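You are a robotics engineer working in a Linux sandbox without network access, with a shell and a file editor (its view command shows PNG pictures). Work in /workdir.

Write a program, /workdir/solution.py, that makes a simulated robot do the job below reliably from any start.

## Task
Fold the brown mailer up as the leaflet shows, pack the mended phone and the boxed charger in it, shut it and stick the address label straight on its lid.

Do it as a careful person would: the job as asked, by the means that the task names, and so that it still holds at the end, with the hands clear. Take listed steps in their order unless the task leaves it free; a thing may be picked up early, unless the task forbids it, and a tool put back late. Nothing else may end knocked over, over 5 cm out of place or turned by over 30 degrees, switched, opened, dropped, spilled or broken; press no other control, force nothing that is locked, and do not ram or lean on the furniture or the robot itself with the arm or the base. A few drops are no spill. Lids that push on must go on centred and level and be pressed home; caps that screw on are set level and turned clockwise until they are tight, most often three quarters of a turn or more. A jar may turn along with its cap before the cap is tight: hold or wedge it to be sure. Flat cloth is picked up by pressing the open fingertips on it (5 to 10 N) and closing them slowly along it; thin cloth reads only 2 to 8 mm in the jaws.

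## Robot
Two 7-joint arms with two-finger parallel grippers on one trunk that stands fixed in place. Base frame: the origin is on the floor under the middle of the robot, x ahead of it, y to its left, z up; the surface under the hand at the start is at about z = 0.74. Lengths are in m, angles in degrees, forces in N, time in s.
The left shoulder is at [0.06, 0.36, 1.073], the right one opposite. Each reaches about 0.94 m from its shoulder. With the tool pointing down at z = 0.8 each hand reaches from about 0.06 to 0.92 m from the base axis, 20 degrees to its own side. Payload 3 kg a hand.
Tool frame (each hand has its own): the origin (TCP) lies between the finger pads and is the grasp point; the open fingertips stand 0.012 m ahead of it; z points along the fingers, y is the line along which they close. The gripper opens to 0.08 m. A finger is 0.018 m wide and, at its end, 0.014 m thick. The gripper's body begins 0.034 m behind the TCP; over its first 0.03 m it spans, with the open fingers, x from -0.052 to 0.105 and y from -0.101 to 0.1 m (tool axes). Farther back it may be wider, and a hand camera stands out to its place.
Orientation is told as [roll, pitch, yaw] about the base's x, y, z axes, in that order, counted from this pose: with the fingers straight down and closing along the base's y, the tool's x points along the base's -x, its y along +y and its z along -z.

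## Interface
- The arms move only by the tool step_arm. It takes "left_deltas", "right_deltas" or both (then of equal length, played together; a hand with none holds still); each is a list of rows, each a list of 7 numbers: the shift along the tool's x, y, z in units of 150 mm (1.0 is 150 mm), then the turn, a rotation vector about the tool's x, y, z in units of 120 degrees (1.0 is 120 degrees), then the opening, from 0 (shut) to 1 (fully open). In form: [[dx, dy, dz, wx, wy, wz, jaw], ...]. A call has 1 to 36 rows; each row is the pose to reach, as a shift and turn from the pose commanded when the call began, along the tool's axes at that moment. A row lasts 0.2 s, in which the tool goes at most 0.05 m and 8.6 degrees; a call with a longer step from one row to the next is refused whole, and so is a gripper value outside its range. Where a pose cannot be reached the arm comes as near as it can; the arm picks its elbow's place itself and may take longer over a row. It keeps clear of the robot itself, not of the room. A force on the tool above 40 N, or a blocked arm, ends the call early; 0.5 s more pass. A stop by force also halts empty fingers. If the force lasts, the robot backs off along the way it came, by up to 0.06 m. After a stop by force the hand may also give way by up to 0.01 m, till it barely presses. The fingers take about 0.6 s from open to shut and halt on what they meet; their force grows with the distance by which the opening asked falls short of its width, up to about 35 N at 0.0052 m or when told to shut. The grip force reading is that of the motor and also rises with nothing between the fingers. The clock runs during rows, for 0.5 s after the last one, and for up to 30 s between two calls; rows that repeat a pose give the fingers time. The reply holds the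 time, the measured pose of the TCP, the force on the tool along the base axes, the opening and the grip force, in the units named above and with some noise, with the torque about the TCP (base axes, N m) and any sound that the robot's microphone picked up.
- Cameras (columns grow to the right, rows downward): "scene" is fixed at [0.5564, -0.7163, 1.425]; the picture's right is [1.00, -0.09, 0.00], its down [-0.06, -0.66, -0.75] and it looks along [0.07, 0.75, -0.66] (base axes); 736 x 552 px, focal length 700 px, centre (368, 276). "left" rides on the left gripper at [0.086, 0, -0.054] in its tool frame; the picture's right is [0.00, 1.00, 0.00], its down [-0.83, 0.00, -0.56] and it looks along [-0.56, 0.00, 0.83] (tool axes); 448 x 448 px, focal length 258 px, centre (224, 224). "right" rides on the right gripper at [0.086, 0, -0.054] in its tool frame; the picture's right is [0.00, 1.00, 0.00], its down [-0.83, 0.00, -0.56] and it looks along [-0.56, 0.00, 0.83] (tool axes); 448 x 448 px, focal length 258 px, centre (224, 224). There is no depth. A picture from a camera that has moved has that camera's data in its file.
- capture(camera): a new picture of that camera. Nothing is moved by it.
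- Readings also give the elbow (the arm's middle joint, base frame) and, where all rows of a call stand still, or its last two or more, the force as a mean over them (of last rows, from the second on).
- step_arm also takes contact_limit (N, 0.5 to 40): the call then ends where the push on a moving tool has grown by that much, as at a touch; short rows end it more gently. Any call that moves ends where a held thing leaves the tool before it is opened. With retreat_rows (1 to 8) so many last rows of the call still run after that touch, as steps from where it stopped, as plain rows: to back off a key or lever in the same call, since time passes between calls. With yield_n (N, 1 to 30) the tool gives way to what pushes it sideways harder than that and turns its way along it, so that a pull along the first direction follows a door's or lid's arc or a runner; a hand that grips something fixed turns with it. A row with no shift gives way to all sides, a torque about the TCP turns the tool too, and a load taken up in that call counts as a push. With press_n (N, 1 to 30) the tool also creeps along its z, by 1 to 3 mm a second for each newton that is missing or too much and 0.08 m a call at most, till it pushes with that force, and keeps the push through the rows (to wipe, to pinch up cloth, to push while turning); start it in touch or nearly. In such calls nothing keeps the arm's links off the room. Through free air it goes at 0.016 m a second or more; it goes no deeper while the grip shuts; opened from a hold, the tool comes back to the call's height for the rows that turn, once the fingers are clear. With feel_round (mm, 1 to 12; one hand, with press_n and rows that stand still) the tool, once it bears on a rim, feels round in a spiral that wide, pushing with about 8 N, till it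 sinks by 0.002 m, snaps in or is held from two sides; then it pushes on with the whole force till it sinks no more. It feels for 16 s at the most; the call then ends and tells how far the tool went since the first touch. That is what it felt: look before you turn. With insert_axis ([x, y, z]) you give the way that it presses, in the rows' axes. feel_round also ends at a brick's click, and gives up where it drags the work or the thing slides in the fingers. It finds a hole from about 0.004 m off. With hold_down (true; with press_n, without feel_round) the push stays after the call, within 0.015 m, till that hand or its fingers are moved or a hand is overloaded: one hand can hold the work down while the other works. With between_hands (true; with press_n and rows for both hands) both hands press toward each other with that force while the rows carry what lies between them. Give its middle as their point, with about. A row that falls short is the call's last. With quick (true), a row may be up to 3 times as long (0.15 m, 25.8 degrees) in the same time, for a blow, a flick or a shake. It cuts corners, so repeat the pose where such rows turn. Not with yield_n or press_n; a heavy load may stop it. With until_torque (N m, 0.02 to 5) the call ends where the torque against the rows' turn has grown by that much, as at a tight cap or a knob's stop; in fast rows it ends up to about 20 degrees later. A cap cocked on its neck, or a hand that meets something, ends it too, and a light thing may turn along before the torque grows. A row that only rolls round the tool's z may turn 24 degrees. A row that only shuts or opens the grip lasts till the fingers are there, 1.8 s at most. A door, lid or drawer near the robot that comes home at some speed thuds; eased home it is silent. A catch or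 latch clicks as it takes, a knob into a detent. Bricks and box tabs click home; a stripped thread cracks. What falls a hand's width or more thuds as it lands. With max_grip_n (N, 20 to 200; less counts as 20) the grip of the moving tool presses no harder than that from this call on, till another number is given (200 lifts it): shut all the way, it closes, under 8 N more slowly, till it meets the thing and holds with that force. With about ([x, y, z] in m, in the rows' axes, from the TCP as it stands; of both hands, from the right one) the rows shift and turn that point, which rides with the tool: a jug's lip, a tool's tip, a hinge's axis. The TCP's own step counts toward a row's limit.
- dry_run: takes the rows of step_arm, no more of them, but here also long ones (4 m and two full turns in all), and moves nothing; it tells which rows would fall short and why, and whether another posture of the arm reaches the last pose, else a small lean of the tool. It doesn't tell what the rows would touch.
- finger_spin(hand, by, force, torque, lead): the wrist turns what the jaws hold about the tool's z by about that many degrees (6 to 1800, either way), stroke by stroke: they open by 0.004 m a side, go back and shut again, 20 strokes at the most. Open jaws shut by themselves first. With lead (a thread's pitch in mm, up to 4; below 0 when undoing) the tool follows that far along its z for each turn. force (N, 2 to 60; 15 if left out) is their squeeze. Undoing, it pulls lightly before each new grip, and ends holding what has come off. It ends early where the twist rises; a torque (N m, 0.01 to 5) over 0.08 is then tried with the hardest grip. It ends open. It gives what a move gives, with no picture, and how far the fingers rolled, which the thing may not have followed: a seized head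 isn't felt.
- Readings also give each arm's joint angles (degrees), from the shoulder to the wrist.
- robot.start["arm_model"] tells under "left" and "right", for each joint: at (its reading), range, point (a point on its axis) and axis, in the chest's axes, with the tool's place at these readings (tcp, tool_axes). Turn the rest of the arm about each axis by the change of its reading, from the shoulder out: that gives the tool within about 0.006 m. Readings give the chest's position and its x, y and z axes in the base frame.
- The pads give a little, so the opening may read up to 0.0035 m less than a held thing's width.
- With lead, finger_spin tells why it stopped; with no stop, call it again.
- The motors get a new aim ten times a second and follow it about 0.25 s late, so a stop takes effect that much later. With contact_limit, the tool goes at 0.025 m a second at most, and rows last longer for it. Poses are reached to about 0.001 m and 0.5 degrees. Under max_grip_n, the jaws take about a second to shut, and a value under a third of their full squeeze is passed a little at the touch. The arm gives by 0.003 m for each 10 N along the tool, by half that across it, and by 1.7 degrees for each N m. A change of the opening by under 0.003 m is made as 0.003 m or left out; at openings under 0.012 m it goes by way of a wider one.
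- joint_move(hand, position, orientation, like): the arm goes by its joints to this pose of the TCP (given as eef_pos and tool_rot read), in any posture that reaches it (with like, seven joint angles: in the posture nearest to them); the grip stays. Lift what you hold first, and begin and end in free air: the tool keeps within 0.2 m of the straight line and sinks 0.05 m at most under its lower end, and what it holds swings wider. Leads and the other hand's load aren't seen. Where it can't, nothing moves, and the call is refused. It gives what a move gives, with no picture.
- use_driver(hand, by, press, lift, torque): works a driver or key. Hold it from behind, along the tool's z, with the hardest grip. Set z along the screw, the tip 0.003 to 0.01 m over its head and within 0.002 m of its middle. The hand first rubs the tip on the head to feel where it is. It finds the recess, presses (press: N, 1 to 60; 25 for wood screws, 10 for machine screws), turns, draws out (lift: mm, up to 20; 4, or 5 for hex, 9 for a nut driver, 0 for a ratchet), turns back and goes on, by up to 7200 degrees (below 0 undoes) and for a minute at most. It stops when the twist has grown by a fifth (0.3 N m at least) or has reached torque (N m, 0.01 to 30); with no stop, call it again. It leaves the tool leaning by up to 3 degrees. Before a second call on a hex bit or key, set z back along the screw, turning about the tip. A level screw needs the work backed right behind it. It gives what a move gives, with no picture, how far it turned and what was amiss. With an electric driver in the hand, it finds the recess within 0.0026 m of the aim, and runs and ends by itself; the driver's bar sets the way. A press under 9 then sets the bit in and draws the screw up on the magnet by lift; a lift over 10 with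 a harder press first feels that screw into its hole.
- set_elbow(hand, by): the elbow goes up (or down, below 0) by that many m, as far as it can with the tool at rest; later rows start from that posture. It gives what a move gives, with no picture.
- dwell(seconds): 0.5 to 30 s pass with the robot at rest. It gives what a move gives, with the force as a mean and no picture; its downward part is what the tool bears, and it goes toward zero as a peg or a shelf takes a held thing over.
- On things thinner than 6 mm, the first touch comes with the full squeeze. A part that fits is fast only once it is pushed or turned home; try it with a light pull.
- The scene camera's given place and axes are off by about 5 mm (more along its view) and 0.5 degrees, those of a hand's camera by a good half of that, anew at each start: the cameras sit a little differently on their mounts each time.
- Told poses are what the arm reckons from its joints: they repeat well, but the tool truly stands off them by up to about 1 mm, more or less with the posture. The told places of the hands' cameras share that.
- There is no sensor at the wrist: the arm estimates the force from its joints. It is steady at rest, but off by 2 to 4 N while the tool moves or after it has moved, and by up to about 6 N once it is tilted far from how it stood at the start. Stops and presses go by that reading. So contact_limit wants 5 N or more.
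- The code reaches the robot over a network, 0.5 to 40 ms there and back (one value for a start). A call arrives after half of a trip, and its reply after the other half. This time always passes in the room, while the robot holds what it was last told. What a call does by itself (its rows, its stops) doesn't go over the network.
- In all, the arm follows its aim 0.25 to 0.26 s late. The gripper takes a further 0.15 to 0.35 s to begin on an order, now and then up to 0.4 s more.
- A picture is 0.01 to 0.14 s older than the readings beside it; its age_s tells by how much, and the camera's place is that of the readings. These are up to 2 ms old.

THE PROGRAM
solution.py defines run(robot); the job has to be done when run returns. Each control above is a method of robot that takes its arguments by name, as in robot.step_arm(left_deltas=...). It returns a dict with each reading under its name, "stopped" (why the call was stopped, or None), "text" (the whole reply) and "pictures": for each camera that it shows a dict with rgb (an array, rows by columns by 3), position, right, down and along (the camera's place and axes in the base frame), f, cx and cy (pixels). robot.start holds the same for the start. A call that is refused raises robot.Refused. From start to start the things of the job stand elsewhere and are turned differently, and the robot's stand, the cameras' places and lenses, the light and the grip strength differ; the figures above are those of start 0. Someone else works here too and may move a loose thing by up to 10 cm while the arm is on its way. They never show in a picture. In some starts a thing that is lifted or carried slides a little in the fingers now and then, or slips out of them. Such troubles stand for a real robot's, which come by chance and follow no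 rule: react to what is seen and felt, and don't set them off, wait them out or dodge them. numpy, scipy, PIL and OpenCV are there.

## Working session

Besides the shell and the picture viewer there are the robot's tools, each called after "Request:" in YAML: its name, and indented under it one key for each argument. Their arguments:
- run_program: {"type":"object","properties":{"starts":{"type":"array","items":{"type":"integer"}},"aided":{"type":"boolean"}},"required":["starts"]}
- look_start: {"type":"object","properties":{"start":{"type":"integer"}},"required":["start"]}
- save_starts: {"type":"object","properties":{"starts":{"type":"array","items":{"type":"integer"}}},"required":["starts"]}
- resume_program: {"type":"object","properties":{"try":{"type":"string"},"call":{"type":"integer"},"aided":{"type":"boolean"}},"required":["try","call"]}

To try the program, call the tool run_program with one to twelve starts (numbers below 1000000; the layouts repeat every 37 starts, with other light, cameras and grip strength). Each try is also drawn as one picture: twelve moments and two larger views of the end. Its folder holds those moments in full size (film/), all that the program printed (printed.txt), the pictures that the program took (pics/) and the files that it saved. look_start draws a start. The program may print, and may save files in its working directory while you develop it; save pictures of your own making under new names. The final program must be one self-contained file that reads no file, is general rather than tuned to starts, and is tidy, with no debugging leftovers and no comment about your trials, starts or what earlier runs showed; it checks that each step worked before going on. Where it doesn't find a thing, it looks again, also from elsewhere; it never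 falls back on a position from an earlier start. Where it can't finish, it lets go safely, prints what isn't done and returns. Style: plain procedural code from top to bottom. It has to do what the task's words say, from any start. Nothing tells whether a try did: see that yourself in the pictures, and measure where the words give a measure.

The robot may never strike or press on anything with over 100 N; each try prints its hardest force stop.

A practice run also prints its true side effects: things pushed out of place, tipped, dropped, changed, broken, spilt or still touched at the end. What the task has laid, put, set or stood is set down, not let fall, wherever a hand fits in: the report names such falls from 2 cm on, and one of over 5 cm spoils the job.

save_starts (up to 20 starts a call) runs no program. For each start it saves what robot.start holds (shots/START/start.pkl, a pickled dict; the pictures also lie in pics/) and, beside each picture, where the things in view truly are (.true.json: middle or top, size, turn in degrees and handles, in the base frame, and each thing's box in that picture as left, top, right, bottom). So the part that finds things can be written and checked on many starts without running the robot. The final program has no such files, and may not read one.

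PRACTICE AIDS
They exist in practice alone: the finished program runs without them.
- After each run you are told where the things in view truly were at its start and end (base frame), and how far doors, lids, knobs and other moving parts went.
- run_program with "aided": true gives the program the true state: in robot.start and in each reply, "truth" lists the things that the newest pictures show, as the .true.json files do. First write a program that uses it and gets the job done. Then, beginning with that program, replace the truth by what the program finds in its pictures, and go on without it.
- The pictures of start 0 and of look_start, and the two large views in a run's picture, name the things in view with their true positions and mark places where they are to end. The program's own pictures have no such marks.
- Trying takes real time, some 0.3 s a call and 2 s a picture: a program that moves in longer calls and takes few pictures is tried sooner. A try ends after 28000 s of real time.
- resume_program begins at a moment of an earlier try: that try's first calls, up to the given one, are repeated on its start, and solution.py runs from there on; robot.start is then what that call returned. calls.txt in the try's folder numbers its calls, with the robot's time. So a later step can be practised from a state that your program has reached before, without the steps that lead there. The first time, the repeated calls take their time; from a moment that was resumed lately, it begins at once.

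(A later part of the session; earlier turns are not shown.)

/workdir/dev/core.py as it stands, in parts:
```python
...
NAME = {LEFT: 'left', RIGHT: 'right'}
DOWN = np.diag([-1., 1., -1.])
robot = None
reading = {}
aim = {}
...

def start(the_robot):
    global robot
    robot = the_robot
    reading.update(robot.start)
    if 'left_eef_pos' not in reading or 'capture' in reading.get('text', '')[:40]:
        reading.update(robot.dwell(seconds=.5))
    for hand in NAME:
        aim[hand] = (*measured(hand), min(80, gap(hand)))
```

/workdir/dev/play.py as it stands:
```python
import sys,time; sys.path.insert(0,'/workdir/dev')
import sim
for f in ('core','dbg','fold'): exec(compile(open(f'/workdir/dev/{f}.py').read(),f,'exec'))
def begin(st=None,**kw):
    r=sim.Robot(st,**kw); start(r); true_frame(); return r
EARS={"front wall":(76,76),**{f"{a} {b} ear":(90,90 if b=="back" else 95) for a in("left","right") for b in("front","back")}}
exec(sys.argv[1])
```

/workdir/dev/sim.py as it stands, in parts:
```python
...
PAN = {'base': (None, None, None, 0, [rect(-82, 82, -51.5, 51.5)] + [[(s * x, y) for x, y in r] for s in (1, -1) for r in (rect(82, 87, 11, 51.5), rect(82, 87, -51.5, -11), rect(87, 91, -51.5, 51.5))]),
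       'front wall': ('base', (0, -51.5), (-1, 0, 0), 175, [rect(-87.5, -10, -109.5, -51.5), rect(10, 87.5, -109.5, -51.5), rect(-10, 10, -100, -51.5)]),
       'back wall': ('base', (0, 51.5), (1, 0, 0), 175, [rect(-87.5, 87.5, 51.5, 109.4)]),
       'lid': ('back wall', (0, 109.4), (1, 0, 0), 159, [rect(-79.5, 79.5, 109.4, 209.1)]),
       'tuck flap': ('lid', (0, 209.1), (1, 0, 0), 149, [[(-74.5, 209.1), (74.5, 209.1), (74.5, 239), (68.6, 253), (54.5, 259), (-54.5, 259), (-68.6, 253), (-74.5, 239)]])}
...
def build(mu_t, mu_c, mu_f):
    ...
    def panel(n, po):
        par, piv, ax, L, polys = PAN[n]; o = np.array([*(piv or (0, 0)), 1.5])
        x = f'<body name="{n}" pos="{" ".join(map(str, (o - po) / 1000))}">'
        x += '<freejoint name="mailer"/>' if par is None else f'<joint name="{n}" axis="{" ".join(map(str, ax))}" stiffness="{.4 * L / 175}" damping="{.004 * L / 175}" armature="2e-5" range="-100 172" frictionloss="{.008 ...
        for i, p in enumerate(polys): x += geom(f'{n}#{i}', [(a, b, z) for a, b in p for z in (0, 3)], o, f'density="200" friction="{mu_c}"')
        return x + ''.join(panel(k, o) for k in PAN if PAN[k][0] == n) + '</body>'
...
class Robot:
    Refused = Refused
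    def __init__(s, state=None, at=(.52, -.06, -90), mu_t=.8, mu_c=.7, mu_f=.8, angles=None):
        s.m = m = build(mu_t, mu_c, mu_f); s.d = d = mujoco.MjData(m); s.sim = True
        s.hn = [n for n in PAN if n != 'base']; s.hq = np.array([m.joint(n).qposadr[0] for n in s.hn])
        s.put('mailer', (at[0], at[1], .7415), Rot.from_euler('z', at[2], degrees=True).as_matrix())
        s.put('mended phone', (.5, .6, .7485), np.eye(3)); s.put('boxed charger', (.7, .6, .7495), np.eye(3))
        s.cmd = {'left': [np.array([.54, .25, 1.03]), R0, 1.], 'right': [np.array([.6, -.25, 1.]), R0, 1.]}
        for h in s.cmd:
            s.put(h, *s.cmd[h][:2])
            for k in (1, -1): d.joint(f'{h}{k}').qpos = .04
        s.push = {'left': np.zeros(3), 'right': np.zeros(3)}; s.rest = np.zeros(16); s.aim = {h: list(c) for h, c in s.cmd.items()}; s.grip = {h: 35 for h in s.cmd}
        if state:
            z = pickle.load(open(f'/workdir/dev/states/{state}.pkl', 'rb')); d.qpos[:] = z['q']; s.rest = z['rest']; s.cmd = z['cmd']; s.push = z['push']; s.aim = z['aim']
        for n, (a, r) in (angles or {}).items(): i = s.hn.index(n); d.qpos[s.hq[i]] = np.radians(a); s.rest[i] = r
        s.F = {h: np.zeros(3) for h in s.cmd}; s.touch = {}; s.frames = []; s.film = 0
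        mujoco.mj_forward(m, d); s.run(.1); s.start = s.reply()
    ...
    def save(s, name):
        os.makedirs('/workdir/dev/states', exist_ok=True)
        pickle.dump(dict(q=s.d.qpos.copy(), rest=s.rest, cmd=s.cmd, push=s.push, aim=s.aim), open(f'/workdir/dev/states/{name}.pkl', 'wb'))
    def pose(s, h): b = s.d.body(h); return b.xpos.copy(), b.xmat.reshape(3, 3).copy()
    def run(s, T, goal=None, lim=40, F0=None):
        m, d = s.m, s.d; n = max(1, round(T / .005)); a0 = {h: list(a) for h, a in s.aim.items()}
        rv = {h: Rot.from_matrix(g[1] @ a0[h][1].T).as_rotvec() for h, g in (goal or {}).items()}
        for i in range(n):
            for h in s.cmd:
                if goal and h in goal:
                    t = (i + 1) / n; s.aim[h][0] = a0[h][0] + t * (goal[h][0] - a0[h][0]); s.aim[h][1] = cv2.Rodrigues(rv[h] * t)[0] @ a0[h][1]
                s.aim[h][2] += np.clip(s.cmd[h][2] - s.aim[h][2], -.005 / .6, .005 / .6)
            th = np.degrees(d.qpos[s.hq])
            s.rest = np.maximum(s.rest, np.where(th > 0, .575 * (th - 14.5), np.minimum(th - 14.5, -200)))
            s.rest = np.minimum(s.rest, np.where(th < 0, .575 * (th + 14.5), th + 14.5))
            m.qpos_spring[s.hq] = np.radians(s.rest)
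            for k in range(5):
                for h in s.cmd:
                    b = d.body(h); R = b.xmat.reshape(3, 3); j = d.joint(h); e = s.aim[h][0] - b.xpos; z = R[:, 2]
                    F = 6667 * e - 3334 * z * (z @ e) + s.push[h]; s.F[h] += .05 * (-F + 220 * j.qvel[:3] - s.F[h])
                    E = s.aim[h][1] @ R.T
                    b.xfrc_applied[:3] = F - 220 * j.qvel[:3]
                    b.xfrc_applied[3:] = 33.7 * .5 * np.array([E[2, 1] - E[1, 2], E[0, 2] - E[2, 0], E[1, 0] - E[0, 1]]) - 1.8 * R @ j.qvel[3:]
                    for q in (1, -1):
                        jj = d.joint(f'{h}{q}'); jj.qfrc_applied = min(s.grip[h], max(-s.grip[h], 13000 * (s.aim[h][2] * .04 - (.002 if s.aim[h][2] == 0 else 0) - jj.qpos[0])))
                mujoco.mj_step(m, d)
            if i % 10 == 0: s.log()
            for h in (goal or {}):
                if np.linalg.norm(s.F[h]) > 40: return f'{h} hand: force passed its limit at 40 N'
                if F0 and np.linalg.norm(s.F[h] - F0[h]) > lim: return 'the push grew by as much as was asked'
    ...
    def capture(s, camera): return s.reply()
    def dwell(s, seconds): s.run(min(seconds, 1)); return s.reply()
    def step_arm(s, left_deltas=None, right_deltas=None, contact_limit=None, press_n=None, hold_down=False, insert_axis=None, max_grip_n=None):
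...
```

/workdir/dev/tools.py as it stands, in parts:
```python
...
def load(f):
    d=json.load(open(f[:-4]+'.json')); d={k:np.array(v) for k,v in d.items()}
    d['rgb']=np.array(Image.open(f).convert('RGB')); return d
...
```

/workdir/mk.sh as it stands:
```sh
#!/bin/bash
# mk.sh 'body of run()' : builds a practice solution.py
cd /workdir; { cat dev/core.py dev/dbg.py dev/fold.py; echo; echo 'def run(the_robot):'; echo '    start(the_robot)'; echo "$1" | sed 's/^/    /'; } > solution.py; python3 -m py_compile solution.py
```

View /workdir/runs/023_start2/film.png

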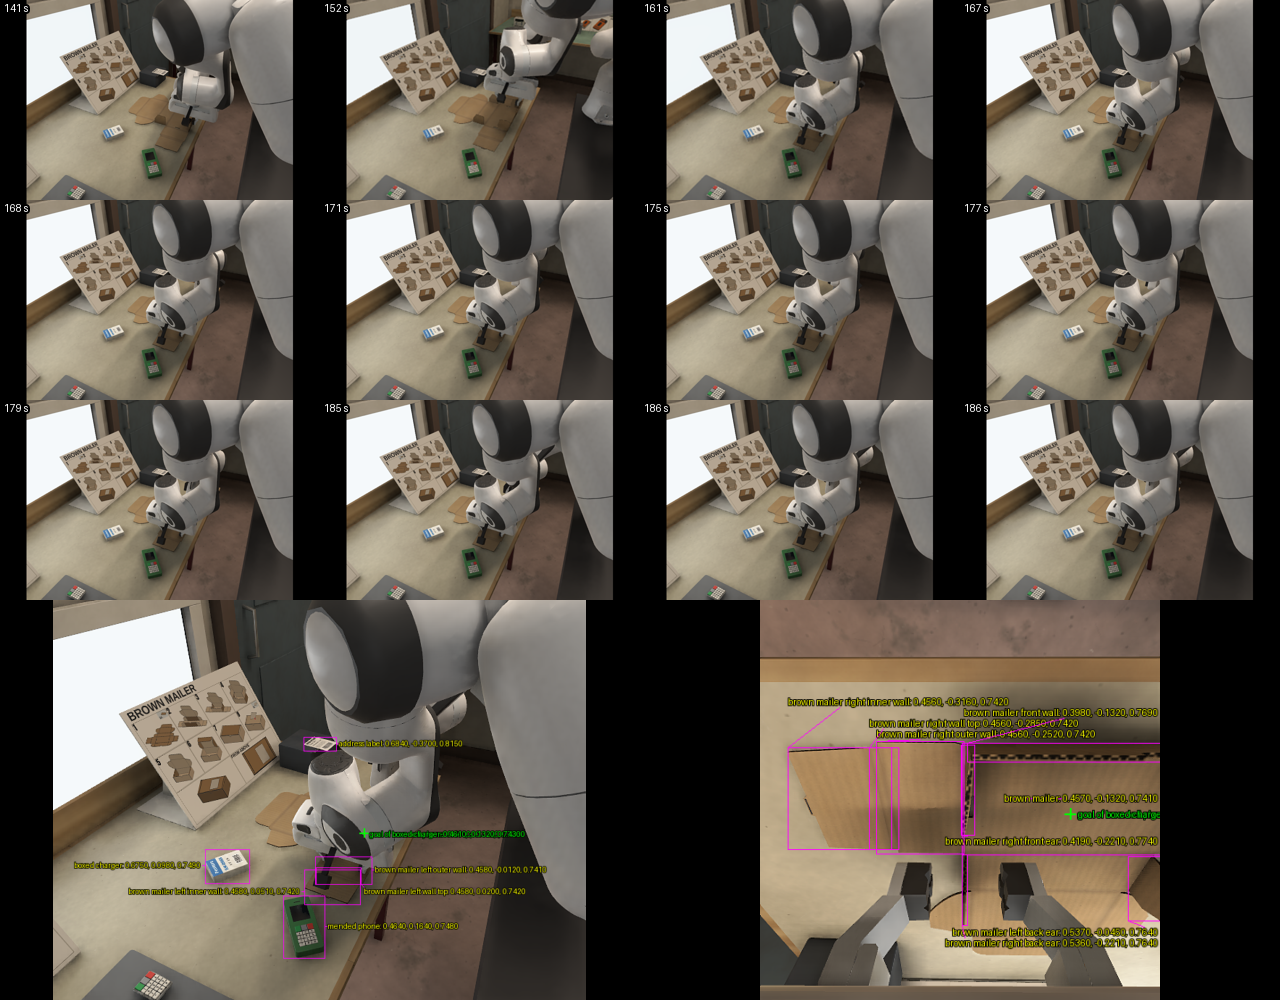

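```bash
cd /workdir; ./mk.sh "print(reading['text'][:1500]); true_frame(); print(local(measured(RIGHT)[0]), local(measured(LEFT)[0]))"
```

```text
(no output)
```

Request:
resume_program:
  try: "023_start2"
  call: 163
  aided: true

```text
start 2: the program ran to its end; ended at 161 s after 1 calls; force stops 1, the hardest at 40 N; side effects: parcel left side is still touched; picture: runs/024_start2/film.png
truly, at the start (base frame, m): brown mailer middle [0.515, -0.114, 0.741], turned -87.0 degrees; mended phone middle [0.464, 0.164, 0.748], turned -140.0 degrees; brown mailer inside top [0.519, -0.114, 0.743], turned -87.0 degrees; boxed charger middle [0.675, 0.098, 0.749], turned -34.0 degrees; address label middle [0.684, -0.37, 0.815], turned -94.0 degrees; brown mailer right inner wall middle [0.524, -0.298, 0.741], turned to -0.0 degrees (shut 90.0, open 0.0); brown mailer right wall top middle [0.522, -0.266, 0.741], turned to -0.0 degrees (shut 90.0, open 0.0); brown mailer right outer wall middle [0.521, -0.234, 0.741], turned to -0.0 degrees (shut 90.0, open 0.0); label feeder middle [0.729, -0.374, 0.777], turned -94.0 degrees; brown mailer right back ear middle [0.599, -0.22, 0.741], turned to 0.0 degrees (shut 90.0, open 0.0); keypad middle [0.615, 0.37, 0.756], turned -90.0 degrees; brown mailer right front ear middle [0.441, -0.228, 0.741], turned to -0.0 degrees (shut 90.0, open 0.0); brown mailer right lid wing middle [0.68, -0.207, 0.741], turned to 0.0 degrees (shut 90.0, open 0.0); brown mailer left lid wing middle [0.67, -0.006, 0.741], turned to 0.0 degrees (shut 90.0, open 0.0); brown mailer left inner wall middle [0.507, 0.07, 0.741], turned to -0.0 degrees (shut 90.0, open 0.0); brown mailer left back ear middle [0.589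, -0.001, 0.741], turned to 0.0 degrees (shut 90.0, open 0.0)
truly, at the end (base frame, m): brown mailer middle [0.456, -0.132, 0.742], turned -90.0 degrees; mended phone middle [0.464, 0.164, 0.748], turned -140.0 degrees; brown mailer inside top [0.46, -0.132, 0.743], turned -90.0 degrees; boxed charger middle [0.675, 0.098, 0.749], turned -34.0 degrees; address label middle [0.684, -0.37, 0.815], turned -94.0 degrees; brown mailer left outer wall middle [0.456, -0.012, 0.741], turned to -0.0 degrees (shut 90.0, open 0.0); brown mailer left wall top middle [0.456, 0.02, 0.742], turned to 0.9 degrees (shut 90.0, open 0.0); brown mailer left front ear middle [0.419, -0.046, 0.774], turned to 92.7 degrees (shut 90.0, open 0.0); brown mailer right inner wall middle [0.456, -0.316, 0.742], turned to 0.2 degrees (shut 90.0, open 0.0); brown mailer left inner wall middle [0.457, 0.052, 0.742], turned to -0.1 degrees (shut 90.0, open 0.0); brown mailer right wall top middle [0.456, -0.285, 0.742], turned to 0.8 degrees (shut 90.0, open 0.0); brown mailer right outer wall middle [0.456, -0.252, 0.742], turned to 0.0 degrees (shut 90.0, open 0.0); brown mailer front wall middle [0.397, -0.132, 0.769], turned to 74.8 degrees (shut 90.0, open 0.0); brown mailer back wall middle [0.537, -0.132, 0.742], turned to 0.0 degrees (shut 90.0, open 0.0); brown mailer right front ear middle [0.419, -0.217, 0.774], turned to 96.1 degrees (shut 90.0, open 0.0); brown mailer left lid wing middle [0.616, -0.032, 0.742], turned to 1.3 degrees (shut 90.0, open 0.0)
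truly, parts that move: brown mailer right inner wall turns from 90 (shut) to 0 (open) degrees: -0 at the start, -0 to 0.2 on the way, 0.2 at the end; brown mailer right wall top turns from 90 (shut) to 0 (open) degrees: -0 at the start, -0 to 0.8 on the way, 0.8 at the end; brown mailer right outer wall turns from 90 (shut) to 0 (open) degrees: -0 at the start, -0.1 to -0 on the way, 0 at the end; brown mailer right back ear turns from 90 (shut) to 0 (open) degrees: 0 at the start, 0 to 88.1 on the way, 88.1 at the end; brown mailer right front ear turns from 90 (shut) to 0 (open) degrees: -0 at the start, -0 to 96.1 on the way, 96.1 at the end; brown mailer right lid wing turns from 90 (shut) to 0 (open) degrees: 0 at the start, 0 to 0 on the way, 0 at the end; brown mailer left lid wing turns from 90 (shut) to 0 (open) degrees: 0 at the start, 0 to 1.3 on the way, 1.3 at the end; brown mailer left inner wall turns from 90 (shut) to 0 (open) degrees: -0 at the start, -0.1 to -0 on the way, -0.1 at the end
clock: 160.7
left_eef_pos: [0.4571, -0.0107, 0.757]
left_tool_rot: [-0.2, -14.8, -89.8]
left_wrist_force: [-2.5, 2.8, 5.9]
left_ft_torque: [0.03, -0.32, -0.06]
left_finger_gap: 0.0658
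left_finger_force: 0.0
left_joint angles: [19.4, 35.0, 20.6, 131.7, 3.7, 6.4, -57.8]
left_elbow: [0.2809, 0.251, 1.288]
right_eef_pos: [0.4323, -0.3673, 0.7535]
right_tool_rot: [-0.1, 0.6, -0.2]
right_wrist_force: [-1.8, 1.0, 0.4]
right_ft_torque: [-0.2, -0.08, -0.12]
right_finger_gap: 0.0099
right_finger_force: 0.1
right_joint angles: [-107.4, -43.3, 123.8, 148.8, 84.0, 35.2, -57.8]
right_elbow: [0.2001, -0.1421, 1.2711]
right joints allow a turn about the tool's z of: [170.0, -150.0]
chest position: [-0.0001, -0.0, 1.0729]
chest axes: [[1.0, 0.0, 0.0], [0.0, 1.0, 0.0], [0.0, 0.0, 1.0]]
stops so far: 4, the hardest at 40 N
stopped in row 10 (right hand): the force on the tool passed its limit at 40 N (the readings are from after the stop); the commanded pose is now the measured one
[235.3 -23.7  13.5] [-121.3    1.1   17. ]
```

```bash
cd /workdir; cat > dev/arm.py <<'E'
import numpy as np, pickle
from scipy.spatial.transform import Rotation as Rot
from scipy.optimize import least_squares
M=pickle.load(open('/workdir/shots/2/start.pkl','rb'))['arm_model']
C=np.array([0,0,1.073])
def fk(h,q):
    m=M[h]; R=np.eye(3); t=np.zeros(3); pts=[]
    for a,p,ax,x in zip(m['at'],m['point'],m['axis'],q):
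        p=np.array(p); pts.append(R@p+t+C); r=Rot.from_rotvec(np.array(ax)*np.radians(x-a)).as_matrix()
        t=t+R@(p-r@p); R=R@r
    return R@np.array(m['tcp'])+t+C, R@np.array(m['tool_axes']).T, np.array(pts)
def swivel(h,q):
    P=fk(h,q)[2]; s,e,w=P[0],P[3],P[4]; u=(w-s)/np.linalg.norm(w-s); up=np.array([0,0,1.])-u*u[2]; up/=np.linalg.norm(up); v=e-s
    return np.degrees(np.arctan2(v@np.cross(u,up),v@up))*(1 if h=='right' else -1)
def ik(h,p,R,sw,q0):
    def f(q):
        a,b,_=fk(h,q); return np.r_[(a-p)*1000,Rot.from_matrix(b@R.T).as_rotvec(degrees=True),swivel(h,q)-sw]
    r=least_squares(f,q0); return r.x,r.cost
E
python3 - <<'E'
import sys; sys.path.insert(0,'dev')
from arm import *
np.set_printoptions(precision=0,suppress=True,linewidth=200)
print(fk('right',[-107.4,-43.3,123.8,148.8,84,35.2,-57.8])[0]*1000, swivel('right',[-107.4,-43.3,123.8,148.8,84,35.2,-57.8]), swivel('left',[19.4,35,20.6,131.7,3.7,6.4,-57.8]))
D=np.diag([-1.,1,-1])
for p,eul in (((.43,-.36,.755),(0,0,0)),((.45,-.26,.757),(0,-15,90)),((.43,-.2,.8),(35,0,0)),((.45,-.01,.757),(0,-15,90)),((.45,-.25,.9),(0,0,0)),((.55,-.1,.76),(0,0,0))):
  for sw in (15,30,45):
    q,c=ik('right',np.array(p),Rot.from_euler('xyz',eul,degrees=True).as_matrix()@D,sw,[-40,30,50,140,-40,45,0]); print(p,eul,sw,q,round(c,2),fk('right',q)[2][3]*1000)
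E
```

```text
[ 433. -366.  753.] -36.94382346295066 12.165683462111755
(0.43, -0.36, 0.755) (0, 0, 0) 15 [-47.  27.  33. 151. -68.  15.  50.] 0.0 [ 231. -479. 1324.]
(0.43, -0.36, 0.755) (0, 0, 0) 30 [-68.  37.  51. 150. -81.  29.  57.] 0.0 [ 206. -552. 1293.]
(0.43, -0.36, 0.755) (0, 0, 0) 45 [-80.  50.  61. 149. -89.  42.  58.] 0.0 [ 177. -611. 1246.]
(0.45, -0.26, 0.757) (0, -15, 90) 15 [ -24.   26.   33.  153.   16.    3. -100.] 0.0 [ 262. -402. 1326.]
(0.45, -0.26, 0.757) (0, -15, 90) 30 [-54.  40.  46. 147. -66.  14. -39.] 0.0 [ 255. -525. 1277.]
(0.45, -0.26, 0.757) (0, -15, 90) 45 [-66.  53.  56. 146. -80.  28. -32.] 0.0 [ 234. -588. 1228.]
(0.43, -0.2, 0.8) (35, 0, 0) 15 [-30.  20.  47. 151.  73.  20. -57.] 0.0 [ 231. -390. 1350.]
(0.43, -0.2, 0.8) (35, 0, 0) 30 [-51.  33.  64. 154.  48.   7. -40.] 0.0 [ 243. -471. 1320.]
(0.43, -0.2, 0.8) (35, 0, 0) 45 [-66.  51.  57. 154. -53.   9.  36.] 0.0 [ 232. -583. 1239.]
(0.45, -0.01, 0.757) (0, -15, 90) 15 [ 10.  35.  25. 135. -16.   5. -45.] 0.0 [ 294. -283. 1287.]
(0.45, -0.01, 0.757) (0, -15, 90) 30 [-12.  46.  41. 130. -63.  16. -11.] 0.0 [ 336. -362. 1248.]
(0.45, -0.01, 0.757) (0, -15, 90) 45 [-24.  57.  53. 128. -78.  28.  -3.] 0.0 [ 353. -419. 1204.]
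(0.45, -0.25, 0.9) (0, 0, 0) 15 [-96.  16. 108. 154. -27.  34.  35.] 0.0 [ 131. -429. 1384.]
(0.45, -0.25, 0.9) (0, 0, 0) 30 [-87.  30.  97. 152. -47.  43.  49.] 0.0 [ 150. -505. 1351.]
(0.45, -0.25, 0.9) (0, 0, 0) 45 [-84.  45.  94. 150. -61.  54.  58.] 0.0 [ 165. -569. 1301.]
(0.55, -0.1, 0.76) (0, 0, 0) 15 [  1.  38.  25. 122. -34.  27.  51.] 0.0 [ 312. -323. 1278.]
(0.55, -0.1, 0.76) (0, 0, 0) 30 [-18.  46.  43. 120. -55.  36.  64.] 0.0 [ 334. -389. 1248.]
(0.55, -0.1, 0.76) (0, 0, 0) 45 [-29.  57.  55. 118. -70.  47.  71.] 0.0 [ 347. -442. 1206.]
```

```bash
cd /workdir; ./mk.sh "frame.update(origin=vec(450,-130,770), axes=spin(-90))
def show(t,h=RIGHT): print(t, np.round(reading[NAME[h]+'_joint angles']).astype(int), (np.array(reading[NAME[h]+'_elbow'])*1000).astype(int), reading['clock'])
show('start')
stand_clear(RIGHT); show('clear')
p,R,_=aim[RIGHT]
reading.update(robot.joint_move(hand='right', position=list(p/1000), orientation=[float(a) for a in Rotation.from_matrix(R@DOWN).as_euler('xyz',degrees=True)], like=[-80,30,80,150,-60,40,55])); show('jm'); print(reading['text'][-300:])
for k in range(2):
    go(RIGHT,*[(None,None,None)]*5); show('still')
    travel(RIGHT, at(RIGHT,(222,-22,5),-90)); show('edge')
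    go(RIGHT, at(RIGHT,(160,-22,30),-90),step=6); show('mid')
    go(RIGHT, at(RIGHT,(80,-22,60),-90,(35,0)),step=6,swing=3); show('lean')
    go(RIGHT, at(RIGHT,(87,-22,25),-90),step=6,swing=3); show('clamp')
    travel(RIGHT, at(RIGHT,(128,0,3),0,(15,0))); show('pin')
    travel(RIGHT, at(RIGHT,(30,-110,3),0)); show('front')
    stand_clear(RIGHT); show('clear')"
```

```text
(no output)
```

Request:
run_program:
  starts: [2]
  aided: true

```text
start 2: the program ran to its end; ended at 58 s after 18 calls; force stops 0; side effects: none; picture: runs/025_start2/film.png
truly, at the start (base frame, m): brown mailer middle [0.515, -0.114, 0.741], turned -87.0 degrees; mended phone middle [0.464, 0.164, 0.748], turned -140.0 degrees; brown mailer inside top [0.519, -0.114, 0.743], turned -87.0 degrees; boxed charger middle [0.675, 0.098, 0.749], turned -34.0 degrees; address label middle [0.684, -0.37, 0.815], turned -94.0 degrees; brown mailer right inner wall middle [0.524, -0.298, 0.741], turned to -0.0 degrees (shut 90.0, open 0.0); brown mailer right wall top middle [0.522, -0.266, 0.741], turned to -0.0 degrees (shut 90.0, open 0.0); brown mailer right outer wall middle [0.521, -0.234, 0.741], turned to -0.0 degrees (shut 90.0, open 0.0); label feeder middle [0.729, -0.374, 0.777], turned -94.0 degrees; brown mailer right back ear middle [0.599, -0.22, 0.741], turned to 0.0 degrees (shut 90.0, open 0.0); keypad middle [0.615, 0.37, 0.756], turned -90.0 degrees; brown mailer right front ear middle [0.441, -0.228, 0.741], turned to -0.0 degrees (shut 90.0, open 0.0); brown mailer right lid wing middle [0.68, -0.207, 0.741], turned to 0.0 degrees (shut 90.0, open 0.0); brown mailer left lid wing middle [0.67, -0.006, 0.741], turned to 0.0 degrees (shut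 90.0, open 0.0); brown mailer left inner wall middle [0.507, 0.07, 0.741], turned to -0.0 degrees (shut 90.0, open 0.0); brown mailer left back ear middle [0.589, -0.001, 0.741], turned to 0.0 degrees (shut 90.0, open 0.0)
truly, at the end (base frame, m): brown mailer middle [0.515, -0.114, 0.741], turned -87.0 degrees; mended phone middle [0.464, 0.164, 0.748], turned -140.0 degrees; brown mailer inside top [0.519, -0.114, 0.743], turned -87.0 degrees; boxed charger middle [0.675, 0.098, 0.749], turned -34.0 degrees; address label middle [0.684, -0.37, 0.815], turned -94.0 degrees; brown mailer right front ear middle [0.441, -0.228, 0.741], turned to -0.0 degrees (shut 90.0, open 0.0); brown mailer right inner wall middle [0.524, -0.298, 0.741], turned to -0.0 degrees (shut 90.0, open 0.0); brown mailer right wall top middle [0.522, -0.266, 0.741], turned to -0.0 degrees (shut 90.0, open 0.0); brown mailer right outer wall middle [0.521, -0.234, 0.741], turned to -0.0 degrees (shut 90.0, open 0.0); brown mailer front wall middle [0.435, -0.118, 0.741], turned to 0.0 degrees (shut 90.0, open 0.0); brown mailer right back ear middle [0.599, -0.22, 0.741], turned to 0.0 degrees (shut 90.0, open 0.0); keypad middle [0.615, 0.37, 0.756], turned -90.0 degrees; brown mailer back wall middle [0.596, -0.11, 0.741], turned to -0.0 degrees (shut 90.0, open 0.0); brown mailer right lid wing middle [0.68, -0.207, 0.741], turned to 0.0 degrees (shut 90.0, open 0.0); label feeder middle [0.729, -0.374, 0.777], turned -94.0 degrees; brown mailer left lid wing middle [0.67, -0.006, 0.741], turned to 0.0 degrees (shut 90.0, open 0.0)
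truly, parts that move: brown mailer right inner wall turns from 90 (shut) to 0 (open) degrees: -0 at the start, -0 to -0 on the way, -0 at the end; brown mailer right wall top turns from 90 (shut) to 0 (open) degrees: -0 at the start, -0 to -0 on the way, -0 at the end; brown mailer right outer wall turns from 90 (shut) to 0 (open) degrees: -0 at the start, -0 to -0 on the way, -0 at the end; brown mailer right back ear turns from 90 (shut) to 0 (open) degrees: 0 at the start, 0 to 0 on the way, 0 at the end; brown mailer right front ear turns from 90 (shut) to 0 (open) degrees: -0 at the start, -0 to -0 on the way, -0 at the end; brown mailer right lid wing turns from 90 (shut) to 0 (open) degrees: 0 at the start, 0 to 0 on the way, 0 at the end; brown mailer left lid wing turns from 90 (shut) to 0 (open) degrees: 0 at the start, 0 to 0 on the way, 0 at the end; brown mailer left inner wall turns from 90 (shut) to 0 (open) degrees: -0 at the start, -0 to -0 on the way, -0 at the end
start [  0  -9   4 127   1  62   4] [  92 -354 1398] 0.0
clear [  1 -28   3 166   2  42   2] [ -15 -356 1390] 2.1
jm [-109   74  109  160  -67   81   52] [  37 -665 1187] 7.5
orque: [-0.07, -0.05, -0.1]
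right_finger_gap: 0.0801
right_finger_force: 0.0
right_joint angles: [-108.9, 73.5, 108.8, 159.8, -66.6, 80.7, 52.0]
right_elbow: [0.0379, -0.665, 1.1878]
chest position: [-0.0002, -0.0, 1.0729]
chest axes: [[1.0, -0.0001, 0.0001], [0.0001, 1.0, 0.0], [-0.0001, 0.0, 1.0]]
still [-109   73  109  160  -67   81   52] [  39 -665 1188] 9.0
edge [-94  71  75 152 -94  66  56] [ 118 -671 1154] 11.5
mid [-86  72  79 152 -90  69  64] [ 163 -658 1158] 14.4
lean [-91  82  72 153 -81  45  51] [ 131 -678 1090] 17.8
clamp [-70  66  77 149 -88  62  75] [ 233 -611 1187] 20.7
pin [-86  83  72 147 -94  61 -31] [ 161 -669 1088] 25.6
front [-63  70  74 156 -96  65   1] [ 269 -595 1161] 28.9
clear [-111   69  110  160  -65   77   50] [  32 -655 1211] 33.0
still [-111   69  110  160  -65   77   50] [  32 -655 1211] 34.5
edge [-92  66  74 152 -92  61  57] [ 126 -661 1180] 37.0
mid [-85  66  79 152 -88  64  65] [ 167 -647 1186] 39.9
lean [-91  83  72 153 -81  46  51] [ 130 -679 1085] 43.2
clamp [-71  66  77 149 -88  63  75] [ 234 -613 1182] 46.1
pin [-85  80  71 147 -92  58 -31] [ 167 -667 1102] 51.1
front [-62  66  74 156 -94  62   2] [ 271 -585 1179] 54.4
clear [-112   66  111  160  -63   74   49] [  28 -646 1227] 58.5
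```

```bash
cd /workdir; python3 - <<'E'
s=open('dev/core.py').read()
s=s.replace('''def start(the_robot):''','''def elbow_out(hand, place):
    """Take the hand to a place in free air with the elbow swung outward, away from the other arm."""
    reading.update(robot.joint_move(hand=NAME[hand], position=list(place / 1000), orientation=[0, 0, 0],
                                    like=[-70, 55, 75, 140, -80, 60, 55]))
    aim[hand] = (place, DOWN, aim[hand][2])


def start(the_robot):''')
open('dev/core.py','w').write(s)
E
./mk.sh "true_frame()
go(RIGHT, raised(aim[RIGHT], 180)); go(LEFT, raised(aim[LEFT], 160))
elbow_out(RIGHT, vec(500,-300,980)); elbow_out(LEFT, vec(500,150,980))
true_frame(); pin_side(LEFT); true_frame(); roll_side(RIGHT); print(reading['text'][-300:]); go(RIGHT, raised(aim[RIGHT], 60)); state('end')"
```

```text
(no output)
```

Request:
resume_program:
  try: "021_start2"
  call: 151
  aided: true

```text
start 2: the program ran to its end; ended at 193 s after 53 calls; force stops 0; side effects: parcel left side is still touched; picture: runs/026_start2/film.png
truly, at the start (base frame, m): brown mailer middle [0.515, -0.114, 0.741], turned -87.0 degrees; mended phone middle [0.464, 0.164, 0.748], turned -140.0 degrees; brown mailer inside top [0.519, -0.114, 0.743], turned -87.0 degrees; boxed charger middle [0.675, 0.098, 0.749], turned -34.0 degrees; address label middle [0.684, -0.37, 0.815], turned -94.0 degrees; brown mailer right inner wall middle [0.524, -0.298, 0.741], turned to -0.0 degrees (shut 90.0, open 0.0); brown mailer right wall top middle [0.522, -0.266, 0.741], turned to -0.0 degrees (shut 90.0, open 0.0); brown mailer right outer wall middle [0.521, -0.234, 0.741], turned to -0.0 degrees (shut 90.0, open 0.0);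 label feeder middle [0.729, -0.374, 0.777], turned -94.0 degrees; brown mailer right back ear middle [0.599, -0.22, 0.741], turned to 0.0 degrees (shut 90.0, open 0.0); keypad middle [0.615, 0.37, 0.756], turned -90.0 degrees; brown mailer right front ear middle [0.441, -0.228, 0.741], turned to -0.0 degrees (shut 90.0, open 0.0); brown mailer right lid wing middle [0.68, -0.207, 0.741], turned to 0.0 degrees (shut 90.0, open 0.0); brown mailer left lid wing middle [0.67, -0.006, 0.741], turned to 0.0 degrees (shut 90.0, open 0.0); brown mailer left inner wall middle [0.507, 0.07, 0.741], turned to -0.0 degrees (shut 90.0, open 0.0); brown mailer left back ear middle [0.589, -0.001, 0.741], turned to 0.0 degrees (shut 90.0, open 0.0)
truly, at the end (base frame, m): brown mailer middle [0.455, -0.132, 0.741], turned -91.0 degrees; mended phone middle [0.464, 0.164, 0.748], turned -140.0 degrees; brown mailer inside top [0.459, -0.132, 0.743], turned -91.0 degrees; address label middle [0.684, -0.37, 0.815], turned -94.0 degrees; brown mailer left outer wall middle [0.457, -0.012, 0.741], turned to -0.1 degrees (shut 90.0, open 0.0); brown mailer left wall top middle [0.457, 0.02, 0.741], turned to 0.8 degrees (shut 90.0, open 0.0); brown mailer left front ear middle [0.419, -0.046, 0.774], turned to 92.7 degrees (shut 90.0, open 0.0); brown mailer left inner wall middle [0.457, 0.052, 0.742], turned to -0.1 degrees (shut 90.0, open 0.0); brown mailer right front ear middle [0.417, -0.219, 0.774], turned to 91.7 degrees (shut 90.0, open 0.0); brown mailer left back ear middle [0.535, -0.045, 0.764], turned to 88.1 degrees (shut 90.0, open 0.0); brown mailer right inner wall middle [0.454, -0.282, 0.779], turned to 89.9 degrees (shut 90.0, open 0.0); brown mailer right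 outer wall middle [0.454, -0.252, 0.746], turned to 8.7 degrees (shut 90.0, open 0.0); brown mailer right wall top middle [0.454, -0.284, 0.751], turned to 2.2 degrees (shut 90.0, open 0.0); brown mailer front wall middle [0.396, -0.132, 0.769], turned to 74.8 degrees (shut 90.0, open 0.0); brown mailer right back ear middle [0.534, -0.221, 0.764], turned to 88.1 degrees (shut 90.0, open 0.0); brown mailer back wall middle [0.536, -0.133, 0.742], turned to 0.0 degrees (shut 90.0, open 0.0)
truly, parts that move: brown mailer right inner wall turns from 90 (shut) to 0 (open) degrees: -0 at the start, -0 to 152.1 on the way, 89.9 at the end; brown mailer right wall top turns from 90 (shut) to 0 (open) degrees: -0 at the start, -0 to 12.6 on the way, 2.2 at the end; brown mailer right outer wall turns from 90 (shut) to 0 (open) degrees: -0 at the start, -0.1 to 17.1 on the way, 8.7 at the end; brown mailer right back ear turns from 90 (shut) to 0 (open) degrees: 0 at the start, 0 to 88.1 on the way, 88.1 at the end; brown mailer right front ear turns from 90 (shut) to 0 (open) degrees: -0 at the start, -0 to 96.1 on the way, 91.7 at the end; brown mailer right lid wing turns from 90 (shut) to 0 (open) degrees: 0 at the start, 0 to 0.9 on the way, 0.9 at the end; brown mailer left lid wing turns from 90 (shut) to 0 (open) degrees: 0 at the start, 0 to 1.3 on the way, 1.3 at the end; brown mailer left inner wall turns from 90 (shut) to 0 (open) degrees: -0 at the start, -0.1 to -0 on the way, -0.1 at the end
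in: fwa=75 lbea=88 lfea=93 rfea=96 | d=(0,0,1) dyaw=0 tilt=0 | L[-1 -3 22] R[10 -2  0] 479 -616  
80: fwa=75 lbea=88 lfea=93 rbea=88 rfea=96 riwa=74 rwto=12 | d=(0,0,1) dyaw=0 tilt=0 | L[-1 -3 22] R[3 1 0] 479 -593  
rest: fwa=75 lbea=88 lfea=93 rfea=96 riwa=35 | d=(0,0,1) dyaw=0 tilt=0 | L[-2 -3 22] 479 -614  
105: fwa=75 lbea=88 lfea=93 rbea=88 rfea=96 riwa=87 rowa=13 rwto=13 | d=(-0,-1,4) dyaw=0 tilt=2 | L[-1 -3 22] R[3 0 0] 479 -639  
168: fwa=75 lbea=88 lfea=93 rbea=88 rfea=96 riwa=117 rowa=9 rwto=10 | d=(-0,-1,1) dyaw=-1 tilt=0 | L[-1 -2 21] R[4 3 3] 479 -666  
180: fwa=75 lbea=88 lfea=93 rbea=88 rfea=96 riwa=141 rowa=17 rwto=8 | d=(-0,-1,1) dyaw=-1 tilt=0 | L[-1 -2 22] 479 -647  
230: fwa=75 lbea=88 lfea=93 rbea=88 rfea=96 riwa=149 rowa=9 rwto=8 | d=(-0,-1,1) dyaw=-1 tilt=0 | L[-1 -2 22] 479 -606  
270: fwa=75 lbea=88 lfea=93 rbea=88 rfea=92 riwa=152 rowa=11 rwto=8 | d=(-0,-1,1) dyaw=-1 tilt=0 | L[-1 -2 22] 479 -561  
rest: fwa=75 lbea=88 lfea=93 rbea=88 rfea=92 riwa=150 rwto=6 | d=(-0,-1,1) dyaw=-1 tilt=0 | L[-1 -2 22] 479 -561  
.2, 52.7, 66.9, 146.3, -84.2, 47.4, 75.1]
right_elbow: [0.2567, -0.561, 1.2391]
right joints allow a turn about the tool's z of: [40.0, -280.0]
chest position: [-0.0004, 0.0001, 1.0729]
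chest axes: [[1.0, 0.0, 0.0003], [0.0, 1.0, -0.0001], [-0.0003, 0.0001, 1.0]]
stops so far: 3, the hardest at 40 N
end: fwa=75 lbea=88 lfea=93 rbea=88 rfea=92 riwa=90 rowa=9 | d=(-0,-1,1) dyaw=-1 tilt=0 | L[-1 -2 22] 479 -567
```

```bash
cd /workdir; sed -n '157,170p' runs/026_start2/calls.txt | tr '\n' ';'; ./mk.sh "true_frame(); side=RIGHT
def A(t):
    T=truth(('right',)); g=lambda n:T.get('brown mailer right '+n,{}).get('now')
    print(t, g('outer wall'), g('wall top'), g('inner wall'), force(RIGHT)@frame['axes'], reading['clock'], end=' ;\n')
def on_edge(x, z): return at(side, (x, -22, z), -90, finger=(0, 13))
def face(a,s=42): return on_edge(155.6+s*cos(a)+1.5*sin(a), 2.5+s*sin(a)-1.5*cos(a))
travel(side, on_edge(222, 5)); floor = 5 - touch_down(side, 10) + .6
go(side, on_edge(222, floor), on_edge(208.5, floor), step=3); A('in')
for a in (4,10,16,22,28,34,46):
    go(side, on_edge(152 + 56.5 * cos(a), floor + 56 * sin(a)),step=5); A(a)
go(side, on_edge(205, 22), on_edge(214, 14), on_edge(214, 5)); A('rest')
go(side, *[on_edge(154 + 57 * cos(a), 57 * sin(a) - 11) for a in range(16, 73, 8)]); A('72')
go(side, face(85),face(95)); A('95')
for t in (1,3,10,25):
    go(side, face(80),face(95))
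    reading.update(robot.dwell(seconds=t)); A('held %d'%t)
    go(side, face(80), on_edge(185,42), on_edge(205,36)); A('free')
reading.update(robot.dwell(seconds=20)); A('free later')"
```

```text
157 153.5 s capture;158 157.8 s step_arm;159 160.5 s step_arm;160 162.1 s step_arm;161 162.1 s capture;162 165.0 s step_arm;163 166.9 s step_arm;164 168.6 s step_arm;165 168.6 s capture;166 168.6 s capture;167 168.6 s capture;168 172.0 s step_arm;169 172.0 s capture;170 172.0 s capture;
```

Request:
resume_program:
  try: "026_start2"
  call: 160
  aided: true

```text
start 2: the program ran to its end; ended at 250 s after 47 calls; force stops 0; side effects: parcel left side is still touched; picture: runs/027_start2/film.png
truly, at the start (base frame, m): brown mailer middle [0.515, -0.114, 0.741], turned -87.0 degrees; mended phone middle [0.464, 0.164, 0.748], turned -140.0 degrees; brown mailer inside top [0.519, -0.114, 0.743], turned -87.0 degrees; boxed charger middle [0.675, 0.098, 0.749], turned -34.0 degrees; address label middle [0.684, -0.37, 0.815], turned -94.0 degrees; brown mailer right inner wall middle [0.524, -0.298, 0.741], turned to -0.0 degrees (shut 90.0, open 0.0); brown mailer right wall top middle [0.522, -0.266, 0.741], turned to -0.0 degrees (shut 90.0, open 0.0); brown mailer right outer wall middle [0.521, -0.234, 0.741], turned to -0.0 degrees (shut 90.0, open 0.0); label feeder middle [0.729, -0.374, 0.777], turned -94.0 degrees; brown mailer right back ear middle [0.599, -0.22, 0.741], turned to 0.0 degrees (shut 90.0, open 0.0); keypad middle [0.615, 0.37, 0.756], turned -90.0 degrees; brown mailer right front ear middle [0.441, -0.228, 0.741], turned to -0.0 degrees (shut 90.0, open 0.0); brown mailer right lid wing middle [0.68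, -0.207, 0.741], turned to 0.0 degrees (shut 90.0, open 0.0); brown mailer left lid wing middle [0.67, -0.006, 0.741], turned to 0.0 degrees (shut 90.0, open 0.0); brown mailer left inner wall middle [0.507, 0.07, 0.741], turned to -0.0 degrees (shut 90.0, open 0.0); brown mailer left back ear middle [0.589, -0.001, 0.741], turned to 0.0 degrees (shut 90.0, open 0.0)
truly, at the end (base frame, m): brown mailer middle [0.456, -0.132, 0.741], turned -90.0 degrees; mended phone middle [0.464, 0.164, 0.748], turned -140.0 degrees; brown mailer inside top [0.46, -0.132, 0.743], turned -90.0 degrees; address label middle [0.684, -0.37, 0.815], turned -94.0 degrees; brown mailer left outer wall middle [0.457, -0.012, 0.741], turned to -0.1 degrees (shut 90.0, open 0.0); brown mailer left wall top middle [0.457, 0.02, 0.741], turned to 0.8 degrees (shut 90.0, open 0.0); brown mailer left front ear middle [0.419, -0.046, 0.774], turned to 92.7 degrees (shut 90.0, open 0.0); brown mailer right inner wall middle [0.454, -0.305, 0.765], turned to 49.6 degrees (shut 90.0, open 0.0); brown mailer left inner wall middle [0.457, 0.052, 0.742], turned to -0.1 degrees (shut 90.0, open 0.0); brown mailer right wall top middle [0.454, -0.285, 0.742], turned to 1.3 degrees (shut 90.0, open 0.0); brown mailer right outer wall middle [0.455, -0.252, 0.742], turned to 0.8 degrees (shut 90.0, open 0.0); brown mailer right front ear middle [0.418, -0.217, 0.774], turned to 96.0 degrees (shut 90.0, open 0.0); brown mailer front wall middle [0.397, -0.132, 0.769], turned to 74.8 degrees (shut 90.0, open 0.0); brown mailer back wall middle [0.536, -0.133, 0.742], turned to -0.0 degrees (shut 90.0, open 0.0); brown mailer left lid wing middle [0.616, -0.033, 0.742], turned to 1.2 degrees (shut 90.0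, open 0.0); brown mailer right back ear middle [0.534, -0.221, 0.764], turned to 88.1 degrees (shut 90.0, open 0.0)
truly, parts that move: brown mailer right inner wall turns from 90 (shut) to 0 (open) degrees: -0 at the start, -0 to 86.5 on the way, 49.6 at the end; brown mailer right wall top turns from 90 (shut) to 0 (open) degrees: -0 at the start, -0 to 14.5 on the way, 1.3 at the end; brown mailer right outer wall turns from 90 (shut) to 0 (open) degrees: -0 at the start, -0.1 to 2 on the way, 0.8 at the end; brown mailer right back ear turns from 90 (shut) to 0 (open) degrees: 0 at the start, 0 to 88.1 on the way, 88.1 at the end; brown mailer right front ear turns from 90 (shut) to 0 (open) degrees: -0 at the start, -0 to 96.1 on the way, 96 at the end; brown mailer right lid wing turns from 90 (shut) to 0 (open) degrees: 0 at the start, 0 to 0.9 on the way, 0.9 at the end; brown mailer left lid wing turns from 90 (shut) to 0 (open) degrees: 0 at the start, 0 to 1.3 on the way, 1.2 at the end; brown mailer left inner wall turns from 90 (shut) to 0 (open) degrees: -0 at the start, -0.1 to -0 on the way, -0.1 at the end
in -0.0 0.3 0.2 [10.2 -1.1 -0.8] 168.7 ;
4 1.3 1.1 0.9 [ 9.1 -2.4 -1.5] 169.4 ;
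10 2.0 2.9 2.6 [ 8.4 -2.  -2.2] 170.4 ;
16 2.0 6.2 6.0 [ 7.2  0.9 -2.9] 171.3 ;
22 0.1 10.9 10.8 [ 7.2 -0.  -1.3] 172.2 ;
28 -0.0 13.9 13.8 [ 7.1 -1.2 -0.3] 173.1 ;
34 -0.0 14.5 19.3 [ 8.  -3.4  1. ] 174.1 ;
46 -0.1 13.4 33.7 [ 8.9 -0.2  3.6] 175.2 ;
rest 0.2 1.0 13.1 [-0.8 -0.8  1. ] 176.3 ;
72 -0.0 12.0 62.4 [ 2.5  2.1 -1. ] 178.5 ;
95 0.6 11.5 82.4 [ 3.8 -0.2  0.2] 179.4 ;
held 1 0.9 9.9 83.6 [3.8 0.1 0.1] 181.8 ;
free 0.7 1.3 43.8 [-2.4 -0.1  0.5] 182.9 ;
held 3 0.4 9.0 86.0 [ 2.2 -1.1 -0.4] 187.6 ;
free 0.8 1.3 48.1 [-1.5 -0.9  0. ] 188.7 ;
held 10 0.7 8.2 86.0 [ 1.8 -0.6 -0.8] 200.3 ;
free 0.9 1.3 49.4 [-2.9  0.7 -0.6] 201.5 ;
held 25 0.7 7.8 86.2 [ 2.  -1.2 -0.6] 228.1 ;
free 0.8 1.3 49.6 [-2.1  0.  -1.5] 229.2 ;
free later 0.8 1.3 49.6 [-2.2  0.1 -1.5] 249.8 ;
```

```bash
cd /workdir
python3 - <<'E'
s=open('dev/sim.py').read()
a=s.index("            s.rest = np.maximum(s.rest"); b=s.index("            for k in range(5):")
s=s[:a]+'''            s.peak = np.maximum(s.peak, np.abs(th)); work = np.abs(th - s.rest) > .6 * (.4 * s.peak + 8.1)
            s.age = np.where(work & (s.peak > 25), s.age + (1 - s.age) * .005 / 2.5, s.age); gain = .6 * (1 + .14 * s.age)
            s.rest = np.maximum(s.rest, np.where(th > 0, gain * (th - 13.5), -200)); s.rest = np.minimum(s.rest, np.where(th < 0, gain * (th + 13.5), 200))
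            s.rest = np.where((th >= 0) & (s.rest > th + 14.5), th + 14.5, np.where((th <= 0) & (s.rest < th - 14.5), th - 14.5, s.rest))
            pk = np.maximum(s.peak, 13.5)
            m.jnt_stiffness[s.hj] = s.hl / 175 * .22 * np.interp(pk, (13.5, 20, 34, 62, 85, 117, 150), (1, .96, .87, .77, .68, .6, .52)) * (1 - .25 * s.age) / np.radians(.4 * pk + 8.1)
            m.qpos_spring[s.hq] = np.radians(s.rest)
'''+s[b:]
s=s.replace("s.rest = np.zeros(16);","s.rest = np.zeros(16); s.peak = np.zeros(16); s.age = np.zeros(16); s.hj = np.array([m.joint(n).id for n in s.hn]); s.hl = np.array([PAN[n][3] for n in s.hn]);")
s=s.replace("s.rest = z['rest'];","s.rest = z['rest']; s.peak = z['peak']; s.age = z['age'];").replace("rest=s.rest,","rest=s.rest, peak=s.peak, age=s.age,")
s=s.replace("s.rest[i] = r\n","s.rest[i] = r; s.peak[i] = abs(r) / .6 + 13.5\n")
s=s.replace('frictionloss="{.008 * L / 175}"','frictionloss="{.003 * L / 175}"').replace("mu_t=.8, mu_c=.7, mu_f=.8","mu_t=.6, mu_c=.55, mu_f=.6").replace("s.run(min(seconds, 1))","s.run(min(seconds, 4))").replace('density="200"','density="170"')
open('dev/sim.py','w').write(s)
s=open('dev/play.py').read()
s=s.replace('"front wall":(76,76)','"front wall":(87,87)')
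open('dev/play.py','w').write(s)
s=open('dev/dbg.py').read()
s=s.replace("if abs(t['now']) > 2.5 if","if abs(t['now']) > 2.5 if")
open('dev/dbg.py','w').write(s)
E
rm dev/states/*; python3 dev/play.py "r=begin(angles=EARS); stand_clear(RIGHT); pin_side(LEFT); true_frame(); roll_side(RIGHT)" | cut -c1-200 | sed 's/L.pad.\/lowa=1[0-9] //g'
```

```text
in: fwa=87 lbea=90 lfea=95 rbea=90 rfea=95 | d=(-0,-0,2) dyaw=0 tilt=0 | L[ 0  0 22] R[8 0 0]   | R.pad+/riwa=8 R.pad+/table=3 R.pad-/table=3
80: fwa=87 lbea=90 lfea=95 rbea=90 rfea=95 riwa=79 rwto=4 | d=(-0,-0,1) dyaw=0 tilt=0 | L[-1  0 22] R[2 0 5]   | R.pad+/riwa=13
rest: fwa=87 lbea=90 lfea=95 rbea=90 rfea=95 riwa=42 | d=(-0,-0,2) dyaw=0 tilt=0 | L[-1  0 22]   | R.pad+/riwa=7
105: fwa=87 lbea=90 lfea=95 lowa=3 rbea=90 rfea=95 riwa=95 rowa=7 rwto=6 | d=(-0,-0,6) dyaw=0 tilt=3 | L[-1  0 22]   | R.pad+/riwa=2
   STOP right hand: force passed its limit at 40 N
168: fwa=87 lbea=90 lfea=95 rbea=90 rfea=95 riwa=91 | d=(-0,-0,2) dyaw=0 tilt=0 | L[ 0  0 22] R[1 0 6]   | R.pad+/riwa=1 R.pad-/riwa=36
   STOP right hand: force passed its limit at 40 N
180: fwa=87 lbea=90 lfea=95 rbea=90 rfea=95 riwa=90 | d=(-0,-0,2) dyaw=0 tilt=0 | L[ 0  0 22] R[1 0 6]   | R.pad-/riwa=30
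230: fwa=87 lbea=90 lfea=95 rbea=90 rfea=95 riwa=93 | d=(-0,-0,2) dyaw=0 tilt=0 | L[ 0  0 22]   | R.body/riwa=6 R.pad-/riwa=4
270: fwa=87 lbea=90 lfea=95 rbea=90 rfea=92 riwa=80 | d=(-0,-0,2) dyaw=0 tilt=0 | L[ 0  0 22]   | R.body/riwa=2
rest: fwa=87 lbea=90 lfea=95 rbea=90 rfea=94 riwa=80 | d=(-0,-0,2) dyaw=0 tilt=0 | L[ 0  0 22]   | L.pad-/lowa=11
```

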